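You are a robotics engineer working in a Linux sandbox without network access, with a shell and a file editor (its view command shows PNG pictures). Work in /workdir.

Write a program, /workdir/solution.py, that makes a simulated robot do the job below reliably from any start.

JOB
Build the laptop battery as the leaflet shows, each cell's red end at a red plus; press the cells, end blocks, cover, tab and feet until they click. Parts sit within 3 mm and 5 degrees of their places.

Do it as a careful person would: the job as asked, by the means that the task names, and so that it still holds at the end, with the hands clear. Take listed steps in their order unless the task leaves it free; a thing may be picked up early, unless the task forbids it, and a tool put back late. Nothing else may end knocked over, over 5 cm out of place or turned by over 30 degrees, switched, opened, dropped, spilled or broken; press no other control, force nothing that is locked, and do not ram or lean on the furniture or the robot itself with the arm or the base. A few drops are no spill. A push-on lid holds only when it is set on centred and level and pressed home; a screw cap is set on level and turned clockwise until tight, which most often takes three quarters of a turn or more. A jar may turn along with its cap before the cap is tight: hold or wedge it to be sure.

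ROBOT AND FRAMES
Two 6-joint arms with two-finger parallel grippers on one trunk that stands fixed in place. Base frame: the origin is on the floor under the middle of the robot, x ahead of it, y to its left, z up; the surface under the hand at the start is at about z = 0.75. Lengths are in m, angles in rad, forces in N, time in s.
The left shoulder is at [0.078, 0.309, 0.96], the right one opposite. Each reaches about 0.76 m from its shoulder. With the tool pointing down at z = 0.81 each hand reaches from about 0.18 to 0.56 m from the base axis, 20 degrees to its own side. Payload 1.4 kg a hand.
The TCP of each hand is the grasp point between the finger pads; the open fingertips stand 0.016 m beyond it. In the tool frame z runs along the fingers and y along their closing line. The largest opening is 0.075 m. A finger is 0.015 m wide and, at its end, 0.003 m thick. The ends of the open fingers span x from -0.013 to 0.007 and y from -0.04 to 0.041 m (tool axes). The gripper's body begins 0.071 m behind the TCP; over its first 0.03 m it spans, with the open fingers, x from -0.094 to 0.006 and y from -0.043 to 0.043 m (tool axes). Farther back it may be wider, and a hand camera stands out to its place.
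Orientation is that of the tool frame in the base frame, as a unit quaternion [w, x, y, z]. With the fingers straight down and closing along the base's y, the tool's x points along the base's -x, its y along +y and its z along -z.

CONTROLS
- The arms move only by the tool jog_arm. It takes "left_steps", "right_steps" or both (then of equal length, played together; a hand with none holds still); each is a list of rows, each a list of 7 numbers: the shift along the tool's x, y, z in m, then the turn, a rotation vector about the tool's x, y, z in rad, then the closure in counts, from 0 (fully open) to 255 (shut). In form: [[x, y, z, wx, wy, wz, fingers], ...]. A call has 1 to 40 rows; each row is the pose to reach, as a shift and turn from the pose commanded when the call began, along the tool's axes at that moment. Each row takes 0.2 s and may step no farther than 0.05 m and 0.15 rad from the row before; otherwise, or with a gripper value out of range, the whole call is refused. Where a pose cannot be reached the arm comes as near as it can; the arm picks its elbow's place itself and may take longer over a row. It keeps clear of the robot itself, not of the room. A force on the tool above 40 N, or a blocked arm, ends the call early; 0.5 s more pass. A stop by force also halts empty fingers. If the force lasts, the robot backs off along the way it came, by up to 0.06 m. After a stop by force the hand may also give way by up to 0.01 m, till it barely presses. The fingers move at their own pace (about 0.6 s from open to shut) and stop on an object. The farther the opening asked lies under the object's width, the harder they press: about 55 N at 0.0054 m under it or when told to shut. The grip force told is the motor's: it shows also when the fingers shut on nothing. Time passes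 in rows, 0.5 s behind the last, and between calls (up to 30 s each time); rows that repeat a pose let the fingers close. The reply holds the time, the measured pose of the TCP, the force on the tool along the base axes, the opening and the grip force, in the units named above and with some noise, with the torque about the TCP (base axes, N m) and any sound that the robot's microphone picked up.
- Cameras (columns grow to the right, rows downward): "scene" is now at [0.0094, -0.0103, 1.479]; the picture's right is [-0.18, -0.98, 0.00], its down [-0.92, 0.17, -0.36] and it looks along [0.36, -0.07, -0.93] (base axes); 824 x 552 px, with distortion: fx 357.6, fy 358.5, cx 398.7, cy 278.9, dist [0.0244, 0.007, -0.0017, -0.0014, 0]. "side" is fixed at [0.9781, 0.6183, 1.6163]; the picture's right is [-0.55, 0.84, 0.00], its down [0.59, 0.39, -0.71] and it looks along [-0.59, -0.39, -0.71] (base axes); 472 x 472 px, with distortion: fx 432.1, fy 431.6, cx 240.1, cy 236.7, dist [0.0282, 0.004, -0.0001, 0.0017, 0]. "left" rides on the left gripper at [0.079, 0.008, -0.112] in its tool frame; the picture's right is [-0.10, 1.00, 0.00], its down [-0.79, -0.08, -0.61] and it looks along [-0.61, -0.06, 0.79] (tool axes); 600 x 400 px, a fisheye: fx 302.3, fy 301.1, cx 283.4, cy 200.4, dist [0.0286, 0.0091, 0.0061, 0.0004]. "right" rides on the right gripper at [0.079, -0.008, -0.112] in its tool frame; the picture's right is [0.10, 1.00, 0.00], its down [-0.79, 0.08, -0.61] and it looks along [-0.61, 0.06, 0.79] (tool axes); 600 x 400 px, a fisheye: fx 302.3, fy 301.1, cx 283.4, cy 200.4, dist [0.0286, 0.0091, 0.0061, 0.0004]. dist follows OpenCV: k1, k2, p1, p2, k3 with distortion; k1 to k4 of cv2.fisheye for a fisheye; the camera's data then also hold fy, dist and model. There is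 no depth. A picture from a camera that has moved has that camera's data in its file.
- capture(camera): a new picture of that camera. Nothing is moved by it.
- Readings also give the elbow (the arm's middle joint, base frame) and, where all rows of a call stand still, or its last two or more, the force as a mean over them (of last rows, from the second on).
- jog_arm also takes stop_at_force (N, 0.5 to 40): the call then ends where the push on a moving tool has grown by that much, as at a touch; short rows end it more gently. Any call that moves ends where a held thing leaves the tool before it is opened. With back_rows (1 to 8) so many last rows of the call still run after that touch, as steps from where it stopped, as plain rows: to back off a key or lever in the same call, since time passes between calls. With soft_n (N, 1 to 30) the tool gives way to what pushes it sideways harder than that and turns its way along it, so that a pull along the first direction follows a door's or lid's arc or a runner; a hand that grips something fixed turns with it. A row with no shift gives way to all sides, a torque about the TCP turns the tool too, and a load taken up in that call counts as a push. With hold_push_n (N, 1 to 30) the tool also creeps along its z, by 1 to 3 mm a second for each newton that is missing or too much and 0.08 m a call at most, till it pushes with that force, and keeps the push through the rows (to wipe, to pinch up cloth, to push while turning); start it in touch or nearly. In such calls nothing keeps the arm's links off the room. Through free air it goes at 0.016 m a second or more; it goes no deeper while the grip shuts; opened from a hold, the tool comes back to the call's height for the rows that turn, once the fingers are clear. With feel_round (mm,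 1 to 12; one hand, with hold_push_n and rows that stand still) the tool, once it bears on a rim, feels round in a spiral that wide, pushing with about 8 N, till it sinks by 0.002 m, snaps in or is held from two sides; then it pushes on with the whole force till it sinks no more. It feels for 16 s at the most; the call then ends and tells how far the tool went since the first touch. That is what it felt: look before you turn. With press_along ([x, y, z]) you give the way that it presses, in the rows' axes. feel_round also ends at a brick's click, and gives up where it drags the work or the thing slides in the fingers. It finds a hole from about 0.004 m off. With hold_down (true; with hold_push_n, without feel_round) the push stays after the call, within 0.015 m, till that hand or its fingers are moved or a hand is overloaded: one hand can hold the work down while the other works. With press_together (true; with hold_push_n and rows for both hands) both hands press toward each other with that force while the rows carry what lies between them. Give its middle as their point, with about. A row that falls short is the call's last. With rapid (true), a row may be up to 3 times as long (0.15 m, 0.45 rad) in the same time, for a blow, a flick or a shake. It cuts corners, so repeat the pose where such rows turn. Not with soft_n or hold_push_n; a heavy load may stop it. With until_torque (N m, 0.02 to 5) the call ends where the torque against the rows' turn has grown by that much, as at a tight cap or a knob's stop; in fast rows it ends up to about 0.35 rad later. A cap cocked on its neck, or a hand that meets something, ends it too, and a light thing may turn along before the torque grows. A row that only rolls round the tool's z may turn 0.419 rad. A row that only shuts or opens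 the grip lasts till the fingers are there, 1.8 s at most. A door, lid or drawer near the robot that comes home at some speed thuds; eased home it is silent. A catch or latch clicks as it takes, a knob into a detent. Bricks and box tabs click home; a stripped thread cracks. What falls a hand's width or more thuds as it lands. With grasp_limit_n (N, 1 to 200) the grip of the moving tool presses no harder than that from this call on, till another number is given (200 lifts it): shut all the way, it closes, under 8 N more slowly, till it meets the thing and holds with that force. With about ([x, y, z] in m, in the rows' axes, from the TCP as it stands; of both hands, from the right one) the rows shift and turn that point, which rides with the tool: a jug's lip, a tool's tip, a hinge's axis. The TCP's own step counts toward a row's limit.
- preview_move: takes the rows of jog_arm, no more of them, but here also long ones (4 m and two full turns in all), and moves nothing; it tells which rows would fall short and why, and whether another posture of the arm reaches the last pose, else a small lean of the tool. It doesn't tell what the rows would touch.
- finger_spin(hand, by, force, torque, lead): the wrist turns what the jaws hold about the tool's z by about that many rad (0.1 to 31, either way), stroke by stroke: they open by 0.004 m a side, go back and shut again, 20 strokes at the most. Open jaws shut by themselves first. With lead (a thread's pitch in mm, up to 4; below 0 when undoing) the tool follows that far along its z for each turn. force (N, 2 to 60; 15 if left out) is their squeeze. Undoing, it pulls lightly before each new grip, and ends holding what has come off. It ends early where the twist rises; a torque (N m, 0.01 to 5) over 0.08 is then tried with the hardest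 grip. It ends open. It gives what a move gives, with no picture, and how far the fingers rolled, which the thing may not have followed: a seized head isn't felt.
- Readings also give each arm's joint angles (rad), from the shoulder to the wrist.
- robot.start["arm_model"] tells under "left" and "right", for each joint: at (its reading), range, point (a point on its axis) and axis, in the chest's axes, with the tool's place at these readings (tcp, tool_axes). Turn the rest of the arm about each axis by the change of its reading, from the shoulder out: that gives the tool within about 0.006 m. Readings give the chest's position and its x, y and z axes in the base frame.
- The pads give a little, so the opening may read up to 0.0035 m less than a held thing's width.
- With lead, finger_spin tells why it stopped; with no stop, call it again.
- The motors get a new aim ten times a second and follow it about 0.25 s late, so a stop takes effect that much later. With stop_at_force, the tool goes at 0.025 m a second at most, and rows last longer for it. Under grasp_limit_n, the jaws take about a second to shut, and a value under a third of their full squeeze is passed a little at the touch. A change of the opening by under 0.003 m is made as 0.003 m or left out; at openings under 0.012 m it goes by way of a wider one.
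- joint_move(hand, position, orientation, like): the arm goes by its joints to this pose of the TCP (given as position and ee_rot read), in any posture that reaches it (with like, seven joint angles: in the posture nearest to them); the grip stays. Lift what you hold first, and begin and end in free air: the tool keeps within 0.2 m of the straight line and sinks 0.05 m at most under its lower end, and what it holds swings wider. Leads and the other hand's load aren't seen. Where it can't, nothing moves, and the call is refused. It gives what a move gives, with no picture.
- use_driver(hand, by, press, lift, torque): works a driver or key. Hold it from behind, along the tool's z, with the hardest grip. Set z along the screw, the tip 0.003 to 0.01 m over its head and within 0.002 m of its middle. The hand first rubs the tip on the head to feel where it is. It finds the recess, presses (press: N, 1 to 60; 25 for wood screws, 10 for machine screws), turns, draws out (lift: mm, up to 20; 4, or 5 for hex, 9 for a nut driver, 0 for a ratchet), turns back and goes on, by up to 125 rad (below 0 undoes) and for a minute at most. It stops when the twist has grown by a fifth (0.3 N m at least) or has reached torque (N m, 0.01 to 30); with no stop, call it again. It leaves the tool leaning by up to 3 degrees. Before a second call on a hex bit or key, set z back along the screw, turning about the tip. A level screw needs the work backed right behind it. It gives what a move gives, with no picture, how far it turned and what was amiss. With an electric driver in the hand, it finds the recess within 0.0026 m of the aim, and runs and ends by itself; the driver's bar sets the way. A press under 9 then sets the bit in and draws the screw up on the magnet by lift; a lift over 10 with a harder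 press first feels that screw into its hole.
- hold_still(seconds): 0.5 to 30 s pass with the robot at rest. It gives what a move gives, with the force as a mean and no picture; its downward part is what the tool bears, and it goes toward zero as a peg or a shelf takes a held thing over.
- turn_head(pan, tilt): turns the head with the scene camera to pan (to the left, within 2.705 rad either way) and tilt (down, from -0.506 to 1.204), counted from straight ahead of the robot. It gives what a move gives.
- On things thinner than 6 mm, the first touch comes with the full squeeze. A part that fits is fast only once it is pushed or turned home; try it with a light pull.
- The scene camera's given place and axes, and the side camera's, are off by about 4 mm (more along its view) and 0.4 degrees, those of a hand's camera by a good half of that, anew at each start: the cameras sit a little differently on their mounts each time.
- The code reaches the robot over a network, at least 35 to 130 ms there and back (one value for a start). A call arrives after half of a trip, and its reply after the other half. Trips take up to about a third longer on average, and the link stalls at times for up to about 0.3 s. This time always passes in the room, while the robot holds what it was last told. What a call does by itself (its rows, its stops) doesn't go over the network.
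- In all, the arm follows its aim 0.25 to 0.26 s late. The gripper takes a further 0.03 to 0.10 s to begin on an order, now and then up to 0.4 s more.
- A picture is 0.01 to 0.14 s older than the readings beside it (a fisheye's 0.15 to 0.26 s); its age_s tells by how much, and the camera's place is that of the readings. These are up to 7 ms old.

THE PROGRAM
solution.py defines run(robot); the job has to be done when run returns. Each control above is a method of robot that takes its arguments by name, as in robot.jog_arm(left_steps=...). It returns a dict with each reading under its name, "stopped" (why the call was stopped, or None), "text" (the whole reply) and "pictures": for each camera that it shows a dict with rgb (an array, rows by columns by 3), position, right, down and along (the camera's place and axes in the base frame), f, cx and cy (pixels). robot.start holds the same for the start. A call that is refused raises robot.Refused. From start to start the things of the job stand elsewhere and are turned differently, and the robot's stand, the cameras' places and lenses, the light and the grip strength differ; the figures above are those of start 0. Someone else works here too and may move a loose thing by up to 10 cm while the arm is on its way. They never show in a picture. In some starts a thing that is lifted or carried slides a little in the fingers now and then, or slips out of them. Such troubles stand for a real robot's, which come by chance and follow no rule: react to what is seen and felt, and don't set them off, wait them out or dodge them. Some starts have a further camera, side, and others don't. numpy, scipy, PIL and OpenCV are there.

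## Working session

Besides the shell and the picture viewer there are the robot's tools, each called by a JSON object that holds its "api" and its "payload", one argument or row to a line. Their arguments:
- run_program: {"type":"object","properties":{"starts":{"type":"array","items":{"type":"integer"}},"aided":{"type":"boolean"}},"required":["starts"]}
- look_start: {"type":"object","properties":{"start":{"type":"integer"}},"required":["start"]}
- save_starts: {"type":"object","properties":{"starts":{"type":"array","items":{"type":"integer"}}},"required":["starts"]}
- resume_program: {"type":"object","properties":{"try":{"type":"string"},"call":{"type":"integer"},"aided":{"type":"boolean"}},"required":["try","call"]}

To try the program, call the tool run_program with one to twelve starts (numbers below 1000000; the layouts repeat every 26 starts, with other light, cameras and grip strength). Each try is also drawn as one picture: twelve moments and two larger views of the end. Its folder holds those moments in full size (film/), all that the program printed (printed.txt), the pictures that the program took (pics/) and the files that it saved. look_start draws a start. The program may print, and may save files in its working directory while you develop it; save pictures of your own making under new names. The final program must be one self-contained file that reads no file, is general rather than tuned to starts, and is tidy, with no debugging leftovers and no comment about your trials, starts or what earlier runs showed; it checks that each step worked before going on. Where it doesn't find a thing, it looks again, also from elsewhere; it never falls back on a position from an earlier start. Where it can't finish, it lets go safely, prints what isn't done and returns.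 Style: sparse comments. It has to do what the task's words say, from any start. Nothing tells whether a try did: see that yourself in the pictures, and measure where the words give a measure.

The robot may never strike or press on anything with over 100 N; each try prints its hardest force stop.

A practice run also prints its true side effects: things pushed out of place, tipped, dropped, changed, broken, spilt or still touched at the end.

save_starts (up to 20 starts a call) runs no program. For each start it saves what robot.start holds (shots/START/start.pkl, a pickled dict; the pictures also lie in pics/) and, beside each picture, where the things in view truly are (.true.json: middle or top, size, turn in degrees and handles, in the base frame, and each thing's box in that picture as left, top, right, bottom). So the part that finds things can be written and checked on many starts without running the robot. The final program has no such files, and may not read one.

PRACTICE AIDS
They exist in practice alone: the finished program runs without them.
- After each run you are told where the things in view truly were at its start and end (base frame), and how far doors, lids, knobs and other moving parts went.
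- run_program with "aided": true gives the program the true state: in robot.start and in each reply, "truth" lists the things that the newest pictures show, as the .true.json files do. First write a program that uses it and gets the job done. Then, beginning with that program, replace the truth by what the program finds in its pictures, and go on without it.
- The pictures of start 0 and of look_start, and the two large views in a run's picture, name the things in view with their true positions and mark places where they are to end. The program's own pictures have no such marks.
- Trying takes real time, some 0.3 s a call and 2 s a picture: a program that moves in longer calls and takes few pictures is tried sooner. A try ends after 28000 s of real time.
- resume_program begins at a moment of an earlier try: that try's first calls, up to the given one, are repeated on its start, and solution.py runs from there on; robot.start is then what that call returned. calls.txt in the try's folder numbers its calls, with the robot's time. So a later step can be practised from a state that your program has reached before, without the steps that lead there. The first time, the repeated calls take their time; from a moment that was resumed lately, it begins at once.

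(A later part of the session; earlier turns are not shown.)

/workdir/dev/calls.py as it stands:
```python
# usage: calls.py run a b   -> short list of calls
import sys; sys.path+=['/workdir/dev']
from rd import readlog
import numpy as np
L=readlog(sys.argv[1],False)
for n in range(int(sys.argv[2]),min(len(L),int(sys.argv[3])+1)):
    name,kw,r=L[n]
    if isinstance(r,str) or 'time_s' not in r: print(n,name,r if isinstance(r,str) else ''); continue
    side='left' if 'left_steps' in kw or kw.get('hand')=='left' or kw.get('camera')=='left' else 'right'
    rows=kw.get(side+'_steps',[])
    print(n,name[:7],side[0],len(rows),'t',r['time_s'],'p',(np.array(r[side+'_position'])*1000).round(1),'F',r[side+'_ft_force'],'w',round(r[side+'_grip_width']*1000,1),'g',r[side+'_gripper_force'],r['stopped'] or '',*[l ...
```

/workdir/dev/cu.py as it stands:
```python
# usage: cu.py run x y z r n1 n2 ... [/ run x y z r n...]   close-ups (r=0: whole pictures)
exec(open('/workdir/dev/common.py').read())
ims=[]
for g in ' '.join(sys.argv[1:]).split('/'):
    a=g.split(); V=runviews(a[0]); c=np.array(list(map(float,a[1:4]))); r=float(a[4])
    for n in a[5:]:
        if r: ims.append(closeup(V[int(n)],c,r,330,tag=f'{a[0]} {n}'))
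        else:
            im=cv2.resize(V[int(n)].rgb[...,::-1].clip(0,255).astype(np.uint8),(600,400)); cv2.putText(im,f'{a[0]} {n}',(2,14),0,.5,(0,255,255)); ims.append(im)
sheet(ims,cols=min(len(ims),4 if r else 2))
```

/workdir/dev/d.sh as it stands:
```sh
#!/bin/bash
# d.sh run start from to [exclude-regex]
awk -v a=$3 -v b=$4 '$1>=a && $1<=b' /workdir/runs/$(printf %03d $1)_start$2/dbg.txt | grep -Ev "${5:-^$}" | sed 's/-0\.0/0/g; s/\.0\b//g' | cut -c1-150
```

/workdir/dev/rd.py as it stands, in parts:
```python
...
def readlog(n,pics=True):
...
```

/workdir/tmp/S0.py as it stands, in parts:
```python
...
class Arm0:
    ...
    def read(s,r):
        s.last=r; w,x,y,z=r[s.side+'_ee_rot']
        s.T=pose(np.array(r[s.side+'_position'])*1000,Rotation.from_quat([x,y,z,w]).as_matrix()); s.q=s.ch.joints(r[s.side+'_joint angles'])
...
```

```bash
cd /workdir && n=$(grep "right foot is not seated" runs/031_start36/dbg.txt | cut -d' ' -f1); dev/d.sh 31 36 $((n-16)) $((n+16)) "head|look|found (cover|tab)"; grep -n "heard" runs/031_start36/dbg.txt | cut -c1-150 | tail -3; echo; n=$(grep "left foot is not seated" runs/031_start36/dbg.txt | cut -d' ' -f1); dev/d.sh 31 36 $((n-6)) $((n+24)) "head|look|found (cover|tab)"
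```

```text
377 read [0.9 -0.5 -1.2 -0.1 -0.2 -0.1] 
378 eased in [-1 1] [0.7 -0.2 -1.1 -0.1 -0.2 0] [] [82.5 -0.4 30.1 0.2 0.2 180] TRUE [83.1 -1.3 30] y0 t179
383 shell 0.60/181 0.69/596 [0.2 -0.5 0.6 -0.2 -0.1 -0.2] 
383 refine foot 0.92/78 True [82.7 -1.3 30.6 0.3 -1.1 -179.9] TRUE [83.1 -1.3 30] y0 t180
383 in seat [0.3 -0.8 0.8 -0.2 1.1 0.2] 
385 touch [0.5 0.3 -0.6 -0.2 0 -0.2] [81.4 1.4 52.3 180 10 -64.3] 
386 press 14 [0.3 0.4 -0.2 0 0 0] [] 
387 press 20 [-1.8 -0.1 0.1 -0.4 -0.2 0.2] [] 
388 press 26 [-1.6 -0.3 -0.1 -0.5 0 0.2] [] 
389 press 31 [-2 -0.6 0 -0.3 0.1 0.2] [] 
390 press 36 [-1.8 -0.3 0.1 -0.4 0.2 0.1] [] 
391 TROUBLE the right foot is not seated 
393 shell 0.57/204 0.70/588 [0.2 -0.5 0.7 -0.1 -0.1 -0.1] 
393 refine foot 0.94/81 True [82.8 -1.3 30.6 0.4 -1.2 -179.8] TRUE [83.1 -1.3 30] y0 t180
393 in seat [0.4 -0.8 0.8 -0.3 1.2 0.3] 
395 touch [1.4 -0.3 -0.9 -0.2 -0.1 -0.1] [81.5 1.5 52.4 180 10 -64.3] 
396 press 14 [0.1 0.3 -0.4 -0.3 -0.2 0] [] 
397 press 20 [0.2 0.3 0 -0.3 -0.1 0] [] 
398 press 26 [-0.1 0.4 0.1 -0.5 -0.2 0] [] 
399 press 31 [0.6 0.6 0 -0.2 -0.1 0] [] 
400 press 36 [1.5 0.8 0.3 0 0 -0.1] [] 
403 measure foot 1.34 True [76.9 8.3 17.4 -35.9 -23 -175.3] TRUE [83.1 -1.3 30] y0 t180
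406 found cell [-183.6 -40.4 9 0 0 -1] TRUE [-181.2 -39.5 9] y0 t5
406 found cell [-181.8 -97.8 9 0 0 -179.8] TRUE [-182.2 -96.5 9] y-180 t3
406 found cell [-183.3 17.5 9 0 0 -1.5] TRUE [-181.2 18.6 9] y0 t5
406 found cell [-279.7 -99.2 9 0 0 -1.5] TRUE [-277.4 -97.6 9] y0 t5
406 found cell [-278.9 -41 9 0 0 -179] TRUE [-277.4 -39.5 9] y-180 t5
406 found cell [-295.6 48.1 9 0 0 -43.3] TRUE [-292.8 47.4 10] y-44 t9
406 found cutout [50.9 -166.8 -1 0 0 -157.9] TRUE [50.4 -166.8 -1] y-158 t0
406 found board [352.3 -131.3 -1 0 0 57.7] TRUE [351.6 -132.5 -1] y57 t0
167:166 press 20 [0.4 -0.1 -1.2 -0.3 -0.1 -0.1] ['heard: snap'] 
192:190 press 14 [1.2 0.5 -1.0 -0.3 -0.3 -0.2] ['heard: snap'] 
271:297 press 14 [-0.2 0.4 -1.3 -0.1 0.1 0.1] ['heard: snap'] 

240 shell 0.57/209 0.65/530 [-0.8 -0.2 0.4 -0.2 0 -0.1] 
240 refine foot 0.91/74 True [-83.5 2.4 30.9 -0.9 -5.2 179.3] TRUE [-82.8 3.4 32] y-1 t4
240 in seat [-0.5 2.2 1.3 1 5.1 -0.7] 
240 TROUBLE the left foot is not seated 
242 shell 0.60/206 0.67/518 [-0.7 -0.2 0.5 -0.2 0.1 -0.1] 
242 refine foot 0.90/77 True [-83.5 2.4 30.8 -0.9 -4.9 179.5] TRUE [-82.8 3.4 32] y-1 t4
242 in seat [-0.5 2.2 1.2 1 4.9 -0.5] 
244 measure foot 1.59 True [-76.3 12.1 14 33.9 -21.4 -5.6] TRUE [-82.8 3.4 32] y-1 t4
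249 measure foot 0.70 True [147.5 83.2 -4.5 0 0 -169.3] TRUE [147.7 83.4 -5] y-170 t0
249 refine foot 0.44/86 True [147.6 83.2 -4.6 1.5 0 -167.8] TRUE [147.7 83.4 -5] y-170 t0
249 plan right 0.95 True take [148.9 76.9 9.1 -180 42.5 -77.8] leave [-83 -6.5 44.5 180 43.9 -90.1] 
252 refine foot 0.54/72 True [148.2 83 -4.7 1.1 0.1 -168.1] TRUE [147.7 83.4 -5] y-170 t0
253 landed [-0.6 -0.6 -0.9 -0.2 -0.2 0.1] 
254 width 15.00 16.00 
255 hold 0.76/23 [0 0 0 0 -1.3 0] 15.00 
261 read [-9.6 9.9 11.7 2.7 1.4 -0.5] 
262 eased in <B> [1 1] [-9.8 9.9 11.9 2.7 1.4 -0.5] [] [-92.7 10 43 -2.7 -1.4 179.4] TRUE [-92.5 10.9 44] y179 t3
```

```bash
cd /workdir && for f in runs/02[0-9]_start*/dbg.txt runs/03*_start*/dbg.txt; do awk -v f=$f '/=====/{s=$3} / width /{w=$1} /left the tool|slipped/{print substr(f,6,11),s,$1-w,$11,$12}' $f; done; ls -d runs/02[3-9]_start* | wc -l; cat src/50_vision.py | sed -n 60,172p
```

```text
020_start1/ cell 3 9 (left
026_start11 cell 2 4 (right
026_start19 cell 2 4 (right
026_start23 cell 4 7 (left
028_start16 cell 4 4 (left
028_start45 cell 18 2 (right
028_start45 cell 40 1 (right
028_start45 cell 16 3 (right
028_start45 cell 41 1 (right
028_start45 cell 15 6 (right
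028_start9/ cell 4 5 (left
029_start25 cell 4 7 (left
029_start25 board 3 2 (right
029_start35 cell 2 5 (right
029_start39 cover 2 4 (right
47
class Outline:
    """Points on the visible edges of some solids, and the picture's profile across each."""

    def __init__(self, view, solids, others, pivot, cov, spacing):
        ends = np.concatenate([solid.edges_from(view.eye) for solid in solids])
        along = ends[:, 1] - ends[:, 0]
        nearest = np.clip(np.sum((view.eye - ends[:, 0]) * along, 1) / norm(along) ** 2, 0, 1)
        distance = norm(ends[:, 0] + nearest[:, None] * along - view.eye)
        count = np.round(norm(along) * view.focal[0] / distance / spacing + 0.2).astype(int)
        edge = np.repeat(np.arange(len(ends)), count)
        share = (np.arange(len(edge)) - (np.cumsum(count) - count)[edge] + 0.5) / count[edge]
        points, along = ends[edge, 0] + share[:, None] * along[edge], unit(along[edge])
        pixels = view.project(points)
        tangent = unit(view.project(points + 0.1 * along) - pixels)
        cells = np.c_[pixels // (0.8 * spacing), np.abs(tangent[:, 0]) > 0.7]
        keep = np.unique(cells, axis=0, return_index=True)[1]
        keep = keep[np.all((pixels[keep] > 3) & (pixels[keep] < np.array(view.hidden.shape[::-1]) - 4), 1)]
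        keep = keep[view.hidden[pixels[keep, 1].astype(int), pixels[keep, 0].astype(int)] == 0]

        sight = points[keep] - view.eye
        across = unit(np.cross(sight, along[keep]))
        aside = across * norm(sight)[:, None] * 1.2 / view.focal[0]
        depth, colour, _ = cast(solids + others, view.eye, unit(np.vstack([sight, sight - aside, sight + aside])))
        depth, colour = depth.reshape(3, -1), tone(colour).reshape(3, -1, 3)
        step = colour[2] - colour[1]
        good = (depth[0] > norm(sight) - 0.7) & (depth.min(0) > norm(sight) - 12) & ~(norm(step) < 0.25)
        keep, across, self.step = keep[good], across[good], step[good]
        self.points, self.pixels, tangent = points[keep], pixels[keep], tangent[keep]
        self.count = len(keep)
        if not self.count:
            return
        normal = tangent[:, ::-1] * (-1, 1)
        gain = np.sum((view.project(self.points + 0.1 * across) - self.pixels) * normal, 1) / 0.1
        self.normal = normal * np.sign(gain)[:, None]
        self.jacobian = np.abs(gain)[:, None] * np.c_[across, np.cross(self.points - pivot, across)]
        sigma = np.sqrt(np.sum(self.jacobian @ cov * self.jacobian, 1))
        self.range = int(np.clip(3 * np.median(sigma), 3, 70)) + 4
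        self.read_profiles(view, tangent)

    def read_profiles(self, view, tangent):
        self.offsets = np.arange(-self.range, self.range + 1)
        lines = self.pixels[:, None] + self.offsets[:, None] * self.normal[:, None]
        samples = [view.sample(lines + shift * tangent[:, None]) for shift in (-1, 0, 1)]
        rgb = np.mean([s[0] for s in samples], 0)
        clear = ndimage.minimum_filter1d(samples[1][1], 5, axis=1)
        change = ndimage.correlate1d(tone(rgb), [-0.5, -0.5, 0, 0.5, 0.5], axis=1)
        size = norm(change) + 1e-6
        known = np.isfinite(self.step[:, :1])
        agree = np.where(known, np.maximum(np.sum(change * unit(self.step)[:, None], 2), 0) / size, 0.8)
        scale = np.where(known, 0.06 + 0.3 * norm(self.step)[:, None], 0.4)
        self.response = np.tanh(size * agree / scale) * agree ** 2 * clear
        self.slope = norm(ndimage.correlate1d(rgb, [-0.25, -0.75, 0, 0.75, 0.25], axis=1))

    def search(self, mean, cov):
        """The step, within the prior, that lays the most edge points on fitting edges."""
        rng, root = np.random.default_rng(0), np.linalg.cholesky(cov)
        rows = rng.permutation(self.count)[:350]
        centre, shape = np.zeros(6), np.eye(6) * 1.2
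        for _ in range(7):
            trials = centre + rng.standard_normal((700, 6)) @ shape.T
            shifts = (mean + trials @ root.T) @ self.jacobian[rows].T
            width = max(np.median(shifts.std(0)) / 3, 0.7)
            wide = ndimage.maximum_filter1d(self.response[rows], 2 * int(width / 1.5) + 1, axis=1)
            wide = np.pad(ndimage.gaussian_filter1d(wide, width, axis=1), ((0, 0), (1, 1)))
            columns = np.clip(np.round(shifts).astype(int) + self.range + 1, 0, 2 * self.range + 2)
            score = wide[np.arange(len(rows)), columns].mean(1) - 0.002 * np.sum(trials ** 2, 1)
            best = trials[np.argsort(-score)[:35]]
            centre, shape = best[:12].mean(0), np.linalg.cholesky(1.2 * np.cov(best.T) + 1e-6 * np.eye(6))
        return mean + root @ centre

    def nearest_edges(self, expected, slack):
        """For each profile the place and strength of the best edge near the expected place."""
        before, here, after = self.slope[:, :-2], self.slope[:, 1:-1], self.slope[:, 2:]
        places = self.offsets[1:-1] + np.clip(0.5 * (after - before) / (2 * here - before - after + 1e-6), -0.5, 0.5)
        strength = self.response[:, 1:-1] * ((here > before) & (here >= after))
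        pick = np.arange(self.count), np.argmax(strength / (1 + ((places - expected[:, None]) / slack) ** 2), 1)
        return places[pick], strength[pick]

    def refine(self, mean, cov, slack):
        """Robust least squares: the step, its covariance and the share of the edges found."""
        step, prior = np.zeros(6), np.linalg.inv(cov)
        for width in np.geomspace(slack, 0.9, 5):
            places, strength = self.nearest_edges(self.jacobian @ step, 1.5 * width)
            self.weight = strength / (1 + ((places - self.jacobian @ step) / width) ** 2) ** 2
            weighted = self.jacobian.T * self.weight / (0.5 + self.weight.sum() / 100)
            information = prior + weighted @ self.jacobian
            step = np.linalg.solve(information, prior @ mean + weighted @ places)
        found = strength * np.exp(-0.5 * (places - self.jacobian @ step) ** 2)
        return step, np.linalg.inv(information), found.mean()


class Fit:
    """A pose, its covariance, and how well and at how many points the picture bears it out."""

    def __init__(self, T, cov, score=0.0, count=0):
        self.T, self.cov, self.score, self.count = T, cov, score, count


def align(view, model, prior, cov, others=(), spacing=3.0, search=True):
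    """Moves the model from its prior pose until its edges lie on those of the picture."""
    fit = Fit(prior, cov)
    for slack in ((None, 4.0, 1.5) if search else (3.0, 1.5)):
        outline = Outline(view, moved(model, fit.T), list(others), fit.T[:3, 3], cov * (slack is None), spacing)
        if outline.count < 8:
            return Fit(prior, cov)
        if slack is None:
            fit = Fit(nudged(fit.T, outline.search(np.zeros(6), cov)), cov)
        else:
            step, after, score = outline.refine(offset(prior, fit.T), cov, slack)
            fit = Fit(nudged(fit.T, step), after, score, outline.count)
    return fit
```

```bash
cd /workdir && python3 dev/calls.py 29.42 486 491 | cut -c1-400; cat src/20_kin.py | sed -n 1,61p | grep -n -A12 "def room"; cat > tmp/q1.py <<'EOF'
exec(open('/workdir/dev/common.py').read())
from rd import readlog
L=readlog('29.42')
print(L[489][2]['text'][:900])
EOF
cd dev && python3 ../tmp/q1.py; cd ..; python3 dev/cu.py 29.42 0 0 0 0 485 488
```

```text
486 jog_arm r 10 t 912.2 p [ 199.2 -388.6  820.9] F [-4.6, -1.1, 1.4] w 36.3 g 0.1 
487 jog_arm r 8 t 914.4 p [ 199.2 -387.6  786.3] F [-0.4, -1.2, 2.4] w 36.3 g 0.1 
488 capture 
489 jog_arm r 8 t 917.0 p [ 197.3 -387.5  771.3] F [-1.7, -0.4, 9.4] w 36.2 g 0.0 
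490 jog_arm r 3 t 918.1 p [ 196.9 -387.8  784.4] F [2.5, -0.8, -3.5] w 36.3 g 0.1 
491 jog_arm r 7 t 920.1 p [ 199.7 -388.4  770.9] F [-3.4, -2.1, 9.5] w 36.3 g 0.1 
37:    def room(self, T):
38-        """How far the hand stays from the robot's platform and shoulder, for one pose or a stack of them."""
39-        x, y, z = np.moveaxis(HAND_BALLS @ np.swapaxes(T[..., :3, :3], -1, -2) + T[..., None, :3, 3], -1, 0)
40-        platform = np.stack([x - 153, np.abs(y) - 423, z - 842], -1)
41-        shoulder = np.stack([np.hypot(x - self.root[0], y - self.root[1]) - 51, z - 980], -1)
42-        return np.min(np.minimum(norm(np.maximum(platform, 0)), norm(np.maximum(shoulder, 0))) - BALL_RADII, -1)
43-
44-    def inverse(self, T):
45-        """Joint angles for one pose or a stack of them; NaN where the arm is too short."""
46-        R = T[..., :3, :3]
47-        wrist = T[..., :3, 3] - R @ WRIST_TO_TCP - self.root
48-        q1 = np.arctan2(wrist[..., 1], wrist[..., 0])
49-        c, s = np.cos(q1)[..., None], np.sin(q1)[..., None]
time_s: 917.0
left_position: [0.1983, 0.4305, 0.9602]
left_ee_rot: [-0.002, 0.003, 1.0, 0.003]
left_ft_force: [-1.9, -1.3, -1.8]
left_mean force: [-2.39, -1.39, -1.17]
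left_torque: [0.05, 0.03, -0.03]
left_grip_width: 0.075
left_gripper_force: 0.1
left_joint angles: [-0.614, -0.182, 0.0, 2.068, 1.253, 1.578, -0.62]
left_elbow: [0.0371, 0.2839, 1.2199]
right_position: [0.1973, -0.3875, 0.7713]
right_ee_rot: [-0.309, -0.119, 0.943, -0.037]
right_ft_force: [-1.7, -0.4, 9.4]
right_mean force: [-2.33, -0.37, 9.77]
right_torque: [0.38, -0.84, -0.27]
right_grip_width: 0.0362
right_gripper_force: 0.0
right_joint angles: [-0.204, 0.703, 0.0, 2.169, 0.853, 1.829, -0.375]
right_elbow: [0.2468, -0.339, 1.1611]
right joints allow a turn about the tool's z of: [2.269, -1.571]
chest position: [0.0001, 0.0001, 0.96]
chest axes: [[1.0, 0.0, 0.0001], [0.0, 1.0, -0.0001], [-0.0001, 0.0001, 1.0]]
head pan, 
```

View /workdir/tmp/o1.png

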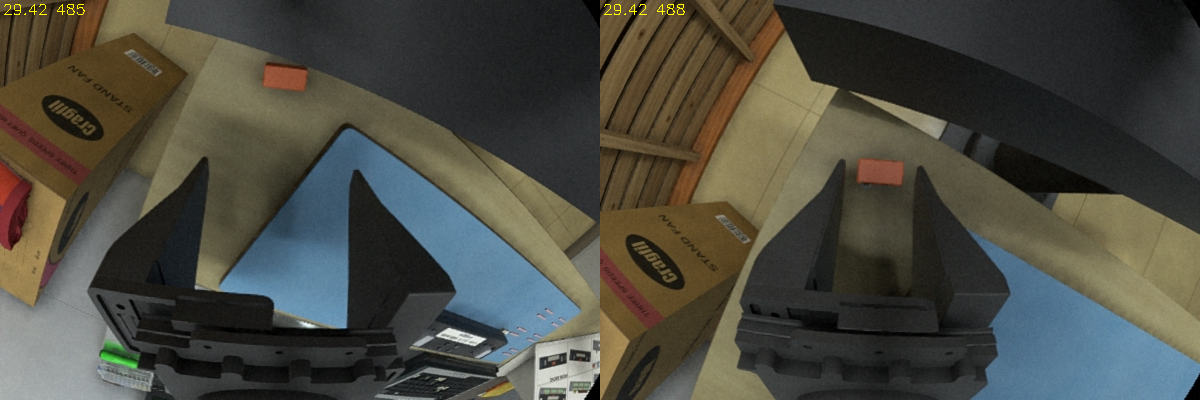

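```bash
cd /workdir && wc -l src/*.py && cat src/90_job.py
```

```text
    72 src/10_math.py
    61 src/20_kin.py
    86 src/30_solid.py
   182 src/40_world.py
   172 src/50_vision.py
   223 src/55_find.py
   329 src/60_arm.py
   244 src/70_plan.py
   248 src/80_scene.py
   313 src/90_job.py
  1930 total
# ---------------------------------------------------------------- the job

GRIP_FORCE, PRESS_FORCES = 40, (14, 20, 26, 31, 36)
PRESS_POINT, CELL_UNDER_TIPS = np.array([5.8, 0, 15.5]), np.array([1.5, 0, 24.7])


class Job:
    """Fills the seats in the leaflet's order."""

    def __init__(self, robot):
        self.robot, self.scene, self.planner, self.last_move = robot, Scene(robot), None, None

    @property
    def clicked(self):
        return any("snap" in sound or "click" in sound for arm in self.scene.arms for sound in arm.heard)

    def forget_sounds(self):
        for arm in self.scene.arms:
            arm.heard.clear()

    def check_hold(self, arm, view, covs):
        """Measures how the part lies in the fingers; a wider covariance wins only if it fits clearly better."""
        turn, believed, least = np.kron(np.eye(2), arm.tool[:3, :3]), arm.tool @ arm.hold, 0.2
        for cov in (turn @ cov @ turn.T for cov in covs):
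            fit = align(view, arm.load.model, believed, cov, self.scene.fixed + self.scene.loose(), 2.0)
            note("hold", f"{fit.score:.2f}/{fit.count}", turn.T @ offset(fit.T, believed), arm.width)
            if fit.score > least and plausible(offset(fit.T, believed), cov):
                arm.hold, least = inv(arm.tool) @ fit.T, fit.score + 0.08

    def pick(self, part, move):
        scene, arm, planned = self.scene, move.arm, part.T
        arm.opening = min(move.width + move.gap, OPEN)
        scene.reach(arm, pose(22 * way_out(move.take)) @ move.take)
        part.mishaps += 1
        if not scene.refine(part, scene.look(arm), spread((1.5, 1.5, 0.3), (0.7, 0.7, 2))) and part.mishaps % 2:
            raise Trouble(f"the {part.kind.name} is not under the fingers")
        take = part.T @ inv(planned) @ move.take
        arm.land(take)
        arm.grip(0, grasp_limit_n=GRIP_FORCE)
        note("width", arm.width, move.width)
        if abs(arm.width + PAD_GIVE - move.width) > 1.8:
            arm.grip(min(max(move.width, arm.width) + move.gap, OPEN))
            arm.back_off()
            raise Trouble(f"the grasp of the {part.kind.name} failed")
        scene.parts.remove(part)
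        arm.load, arm.hold, self.last_move, part.mishaps = part, move.hold, move, 0
        view = scene.look(arm)
        arm.hold = nudged(move.hold, offset(inv(arm.tool) @ part.T, inv(take) @ part.T) * (1, 0, 1, 0, 1, 0))
        self.check_hold(arm, view, [spread((0.8, 0.4, 0.5), (0.5, 1.5, 0.5))])
        arm.back_off()

    def look_at_load(self, arm):
        view = self.scene.look(arm)
        if arm.load.kind is not FOOT:  # grey on grey shows too little
            self.check_hold(arm, view, [spread((0.5, 0.3, 0.4), (0.4, 1.5, 0.4)), spread((3, 0.3, 3), (0.5, 4, 0.5))])

    def bring(self, arm, target):
        """Carries the part to above the target and makes sure that it is still held, and how."""
        self.scene.reach(arm, raised(target @ inv(arm.hold), 22))
        if abs(arm.width + PAD_GIVE - self.last_move.width) > 4:
            raise Trouble(f"the {arm.load.kind.name} has slipped out")
        self.look_at_load(arm)

    def let_go(self, arm, gap):
        part = arm.load
        part.T, part.charts = arm.tool @ arm.hold, []
        part.top = part.T[:3, 2]
        arm.send([arm.q])
        arm.load = None
        self.scene.parts.append(part)
        arm.grip(min(arm.width + PAD_GIVE + gap, OPEN))
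        arm.back_off()

    def set_down(self, arm, target):
        self.bring(arm, target)
        T = target @ inv(arm.hold)
        arm.bear([(raised(T, 6), np.zeros(3), 3), (T, -EZ, 3), (T, -EZ, 1)], arm.hold[:3, 3])
        note("set down", offset(arm.tool, T))
        if offset(arm.tool, T)[2] > 6:
            arm.back_off()
            self.scene.survey()
            self.scene.blocked.append(arm.load.kind.hull.moved(target))
            raise Trouble(f"something lies where the {arm.load.kind.name} was to be put down")
        self.let_go(arm, PICK_GAP)

    def ease_in(self, arm, seat, target, signs):
        """Comes down beside the seat with the leading edge low, drags that edge against the far rim, and levels."""
        size, axes = seat.kind.size, self.scene.battery.T[:3, :2]
        sole, T = target[:3, 3] - EZ * size[2] / 2, target @ inv(arm.hold)

        def tool_at(shift, height):
            slope = axes @ (np.sign(shift) * np.clip(seat.dip / size[:2], -8 * DEG, 8 * DEG))
            return pose(sole + axes @ shift + EZ * (height - sole[2]), np.cross(slope, EZ)) @ pose(-sole) @ T

        shift, legs, drag = signs * np.sum([slide for slide, _ in seat.slides], 0), [], np.zeros(3)
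        arm.go(tool_at(shift, seat.slides[0][1] + 13), 10, rest=0)
        for slide, height in seat.slides:
            kept = seat.keep * drag
            legs += [(tool_at(shift, height - 0.3), kept, 4), (tool_at(shift, height), kept - (seat.settle if legs else 1.2) * EZ, 2)]
            moved_on = pose(-axes @ (signs * slide)) @ tool_at(shift, height)
            drag = kept - seat.drag * axes @ unit(np.sign(signs * slide))
            legs += [(moved_on, drag - seat.light[0] * EZ, 4), (moved_on, drag - seat.light[1] * EZ, seat.light[2])]
            shift = shift - signs * slide
        legs += [(moved_on, 0.3 * drag - seat.weight * EZ, 2), (T, 0.3 * drag - seat.weight * EZ, 5), (T, np.zeros(3), 2)]
        arm.bear(legs, apply(inv(T), sole))
        note("read", offset(arm.tool @ arm.hold, target))

    def went_in(self, arm, seat, target):
        """Looks whether the held part is in its seat. The load bends the arm, so the calibration must not learn from this."""
        calibration = copy.deepcopy(arm.calibration)
        arm.calibration.fade(0, 2)
        self.look_at_load(arm)
        miss = offset(arm.tool @ arm.hold, self.scene.battery.T @ target)
        note("eased in", self.signs, miss, arm.heard, arm.tool @ arm.hold, truth=seat.kind)
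        arm.calibration = calibration
        self.scene.battery.cov = self.scene.battery.cov + sliding(0.6, 0.2)
        slack = seat.slack if seat.kind in (FOOT, TAB) else np.maximum(seat.slack, 4)
        level = abs(miss[4]) < 3 * DEG or seat.kind is not CELL
        return self.clicked or bool(np.all(np.abs(miss[:2]) < slack) and miss[2] < (1.7 if seat.kind in (CELL, COVER) else 2.7) and level)

    def insert(self, arm, seat, target):
        """Eases the part into its seat, from another side whenever it is left riding on a rim."""
        battery = self.scene.battery
        self.forget_sounds()
        for x, y in seat.signs:
            self.bring(arm, battery.T @ target)
            lean = battery.T[:3, 1] @ arm.tool[:3, 2]
            signs = np.array([x, np.sign(lean) if abs(lean) > 0.22 else y])  # a leaning tool can drag a part, but not shove it
            self.signs = signs * 1.0  # dbg
            self.ease_in(arm, seat, battery.T @ target, signs)
            if self.went_in(arm, seat, target):
                return self.let_go(arm, 5 if arm.width > 62 else 9 if seat.clicks else 3.2)
            arm.back_off(15)
        raise Trouble(f"the {seat.name} does not go in")

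    def press(self, part, seat):
        """Presses the part with the fingertips, harder each time, until it clicks.

        A cell rolls away under an edge and tips over its middle: it takes the flat of two fingertips, well apart.
        """
        place, point, uphill = part.place + EZ * part.kind.size[2] / 2, PRESS_POINT, np.zeros(3)
        if part.kind is CELL:
            uphill = part.T[:3, 0] * np.clip(np.round(part.T[2, 0] / 0.09), -1, 1)
            place, point = np.r_[(self.scene.battery.T @ seat.T)[:2, 3], part.place[2] + 0.8] + 10 * uphill, CELL_UNDER_TIPS
        arm, T = self.scene.aim(place, point, **seat.posture)
        down = -EZ - 0.7 * (part.kind is CELL) * T[:3, 2] * (1, 1, 0) / T[2, 2]
        arm.opening = 26 if part.kind is CELL else 6
        self.scene.reach(arm, raised(T, 16))
        arm.bear([(raised(T, 4), np.zeros(3), 3), (T, np.zeros(3), 2), (T, 3 * down, 2)], point)
        note("touch", offset(arm.tool, T), T)
        T = arm.tool
        with contextlib.suppress(Trouble):
            for force in PRESS_FORCES:
                if not self.clicked:
                    push = force * down - 3 * uphill
                    arm.bear([(T, push, 5), (T, push, 2), (T, 2 * down, 2)], point)
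                    note("press", force, offset(arm.tool, T), arm.heard)
                    T = raised(T, min(offset(arm.tool, T)[2], 0))
            arm.back_off()
        arm.regain_step()

    def push(self, place, shift):
        """Pushes at a place on the side of something with the shut fingertips."""
        arm, T = self.scene.aim(place, FINGER_TIP * EZ)
        points, way = apply(T, HAND_POINTS) - place, unit(shift)
        T = pose(-way * np.max(points[points[:, 2] < 10] @ way) - EZ * points[:, 2].min()) @ T
        arm.opening = 0
        self.scene.reach(arm, pose(-5 * way) @ T)
        arm.follow([(arm.joints_for(pose(shift) @ T), 2.5)], rest=1)
        arm.follow([(arm.joints_for(pose(-5 * way) @ arm.tool), 5)], rest=0)
        arm.back_off()

    def reseat_shell(self):
        """Looks at both ends of the shell in turn, and pushes it back in if it has been lifted onto a bracket."""
        scene, fine = self.scene, 0
        for end, overshoot in zip(itertools.cycle((125, -125)), np.arange(3, 9, 0.5)):
            astray = scene.shell_astray(scene.look_at(np.array([end, 0, 10]), (10, 0, 60)))
            fine = fine + 1 if astray is None else 0
            if fine == 2:
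                return
            if astray is not None:
                normals = SHELL_NORMALS @ scene.shell_home[:3, :3].T
                shifts = np.sum((apply(astray, SHELL_HANDLES) - apply(scene.shell_home, SHELL_HANDLES)) * normals, 1)
                i = shifts.argmax()
                note("push shell", i, shifts[i])
                self.push(apply(astray, SHELL_HANDLES[i]), -(shifts[i] + overshoot) * normals[i])
                scene.battery.T, scene.battery.cov = scene.shell_home, sliding(1, 0.4)
        raise Trouble("the shell is out of its brackets")

    def look_at_seat(self, seat):
        scene = self.scene
        look = functools.partial(scene.look_at, apply(scene.battery.T, seat.T[:3, 3]), PRESS_POINT + 35 * EZ, (0,), **seat.posture)
        view = look()
        if scene.shell_astray(view) is None:
            return view
        self.reseat_shell()
        return look()

    def lies_in(self, part, seat, height):
        """Looks whether the part lies in its seat, at most so high above its place."""
        scene, believed = self.scene, part.T
        view = self.look_at_seat(seat)
        place = min((scene.battery.T @ T for T in seat.ways), key=lambda T: norm(T[:3, 0] - believed[:3, 0]))
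        for start, doubt in ((raised(place, height), seat.doubt), (raised(place, height / 2), 2 * seat.doubt)):
            part.T = start
            if scene.refine(part, view, doubt):
                miss = offset(part.T, place)
                note("in seat", miss)
                most_turn = (np.inf, 15 if part.presses else 4, 6) if seat.kind is CELL else 8 if height else 4
                return bool(np.all(np.abs(miss[:2]) < seat.slack) and miss[2] < height + 2 and np.all(np.abs(miss[3:]) / DEG < most_turn))
        part.T = believed
        return False

    def plan(self, seat, part):
        """The part to use and its next move, planned from a close look."""
        scene = self.scene
        self.planner = planner = Planner(scene, seat)
        for _ in range(8):
            if not scene.count(seat.kind):
                scene.search(seat.kind)
            if part not in scene.parts:
                part = min((other for other in scene.parts if other.kind is seat.kind), key=planner.ease)
            if scene.inspect(part):
                break
        else:
            raise Trouble(f"the {seat.kind.name} is not where it seemed to be")
        move = planner.move(part)
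        if not move:
            part.detours += 1
            raise Trouble(f"there is no way to grasp the {seat.kind.name}")
        note("plan", move.arm.side, move.cost, move.final, "take", move.take, "leave", move.leave)
        return part, move

    def fetch(self, seat):
        """Carries a part to its seat, with as many changes of grasp as that takes."""
        part = None
        while True:
            part, move = self.plan(seat, part)
            target, battery = move.leave @ move.hold, self.scene.battery.T
            self.pick(part, move)
            if move.final:
                self.insert(move.arm, seat, inv(battery) @ target)
                return part
            part.detours += 1
            self.set_down(move.arm, target)

    def settle(self, part, seat):
        """Presses the part home if it has to click, and tells whether it is seated."""
        if not seat.clicks:
            return self.lies_in(part, seat, 0)
        if not self.clicked and (part.top[2] > 0 or part.kind is CELL) and self.lies_in(part, seat, seat.proud):
            self.press(part, seat)
            part.presses += 1
            if part.presses % 3 == 0 and part.kind in (FOOT, TAB):  # these look the same upside down, but then never click
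                part.top = -part.top
        return self.clicked

    def fill(self, seat, attempt):
        scene = self.scene
        part = next((part for part in scene.parts if part.kind is seat.kind and norm(part.place - seat.T[:3, 3]) < 14), None)
        if attempt % 3 == 2:
            self.reseat_shell()
        elif attempt and not part:
            self.look_at_seat(seat)
            scene.survey()
        if not (part and self.settle(part, seat)):
            part = self.fetch(seat)
            if not self.settle(part, seat):
                raise Trouble(f"the {seat.name} is not seated")
        scene.parts.remove(part)
        scene.wanted.remove(seat.kind)
        scene.battery.model = scene.battery.model + moved(seat.kind.solids, seat.T)
        self.forget_sounds()

    def recover(self):
        """Brings the arms back under control and puts down whatever they hold."""
        for arm in self.scene.arms:
            if not arm.parked:
                arm.regain_step()
            if arm.load and abs(arm.width + PAD_GIVE - self.last_move.width) > 4:
                arm.load = None
            if arm.load:
                self.set_down(arm, self.planner.aside(arm.load, self.last_move) @ arm.hold)

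    def persist(self, step, arguments):
        """Tries the step with each argument in turn until it works."""
        for argument in arguments:
            try:
                self.recover()
                step(argument)
                return True
            except (Trouble, self.robot.Refused) as trouble:
                print(f"Trouble: {trouble}")
                note("TROUBLE", trouble)
        return False

    def build(self):
        """Returns the seats that stay empty."""
        if not self.persist(self.scene.get_bearings, (0.0, -0.3, 0.3)):
            return SEATS
        for i, seat in enumerate(SEATS):
            if skip(self, seat): continue  # dbg
            note("=====", seat.name)
            if not self.persist(functools.partial(self.fill, seat), range(10)):
                return SEATS[i:]
        return []


def run(robot):
    job = Job(robot)
    empty = job.build()
    job.persist(job.scene.park, [None] * 3)
    print("Not done: " + ", ".join(seat.name for seat in empty) if empty else "The battery is built.")
```

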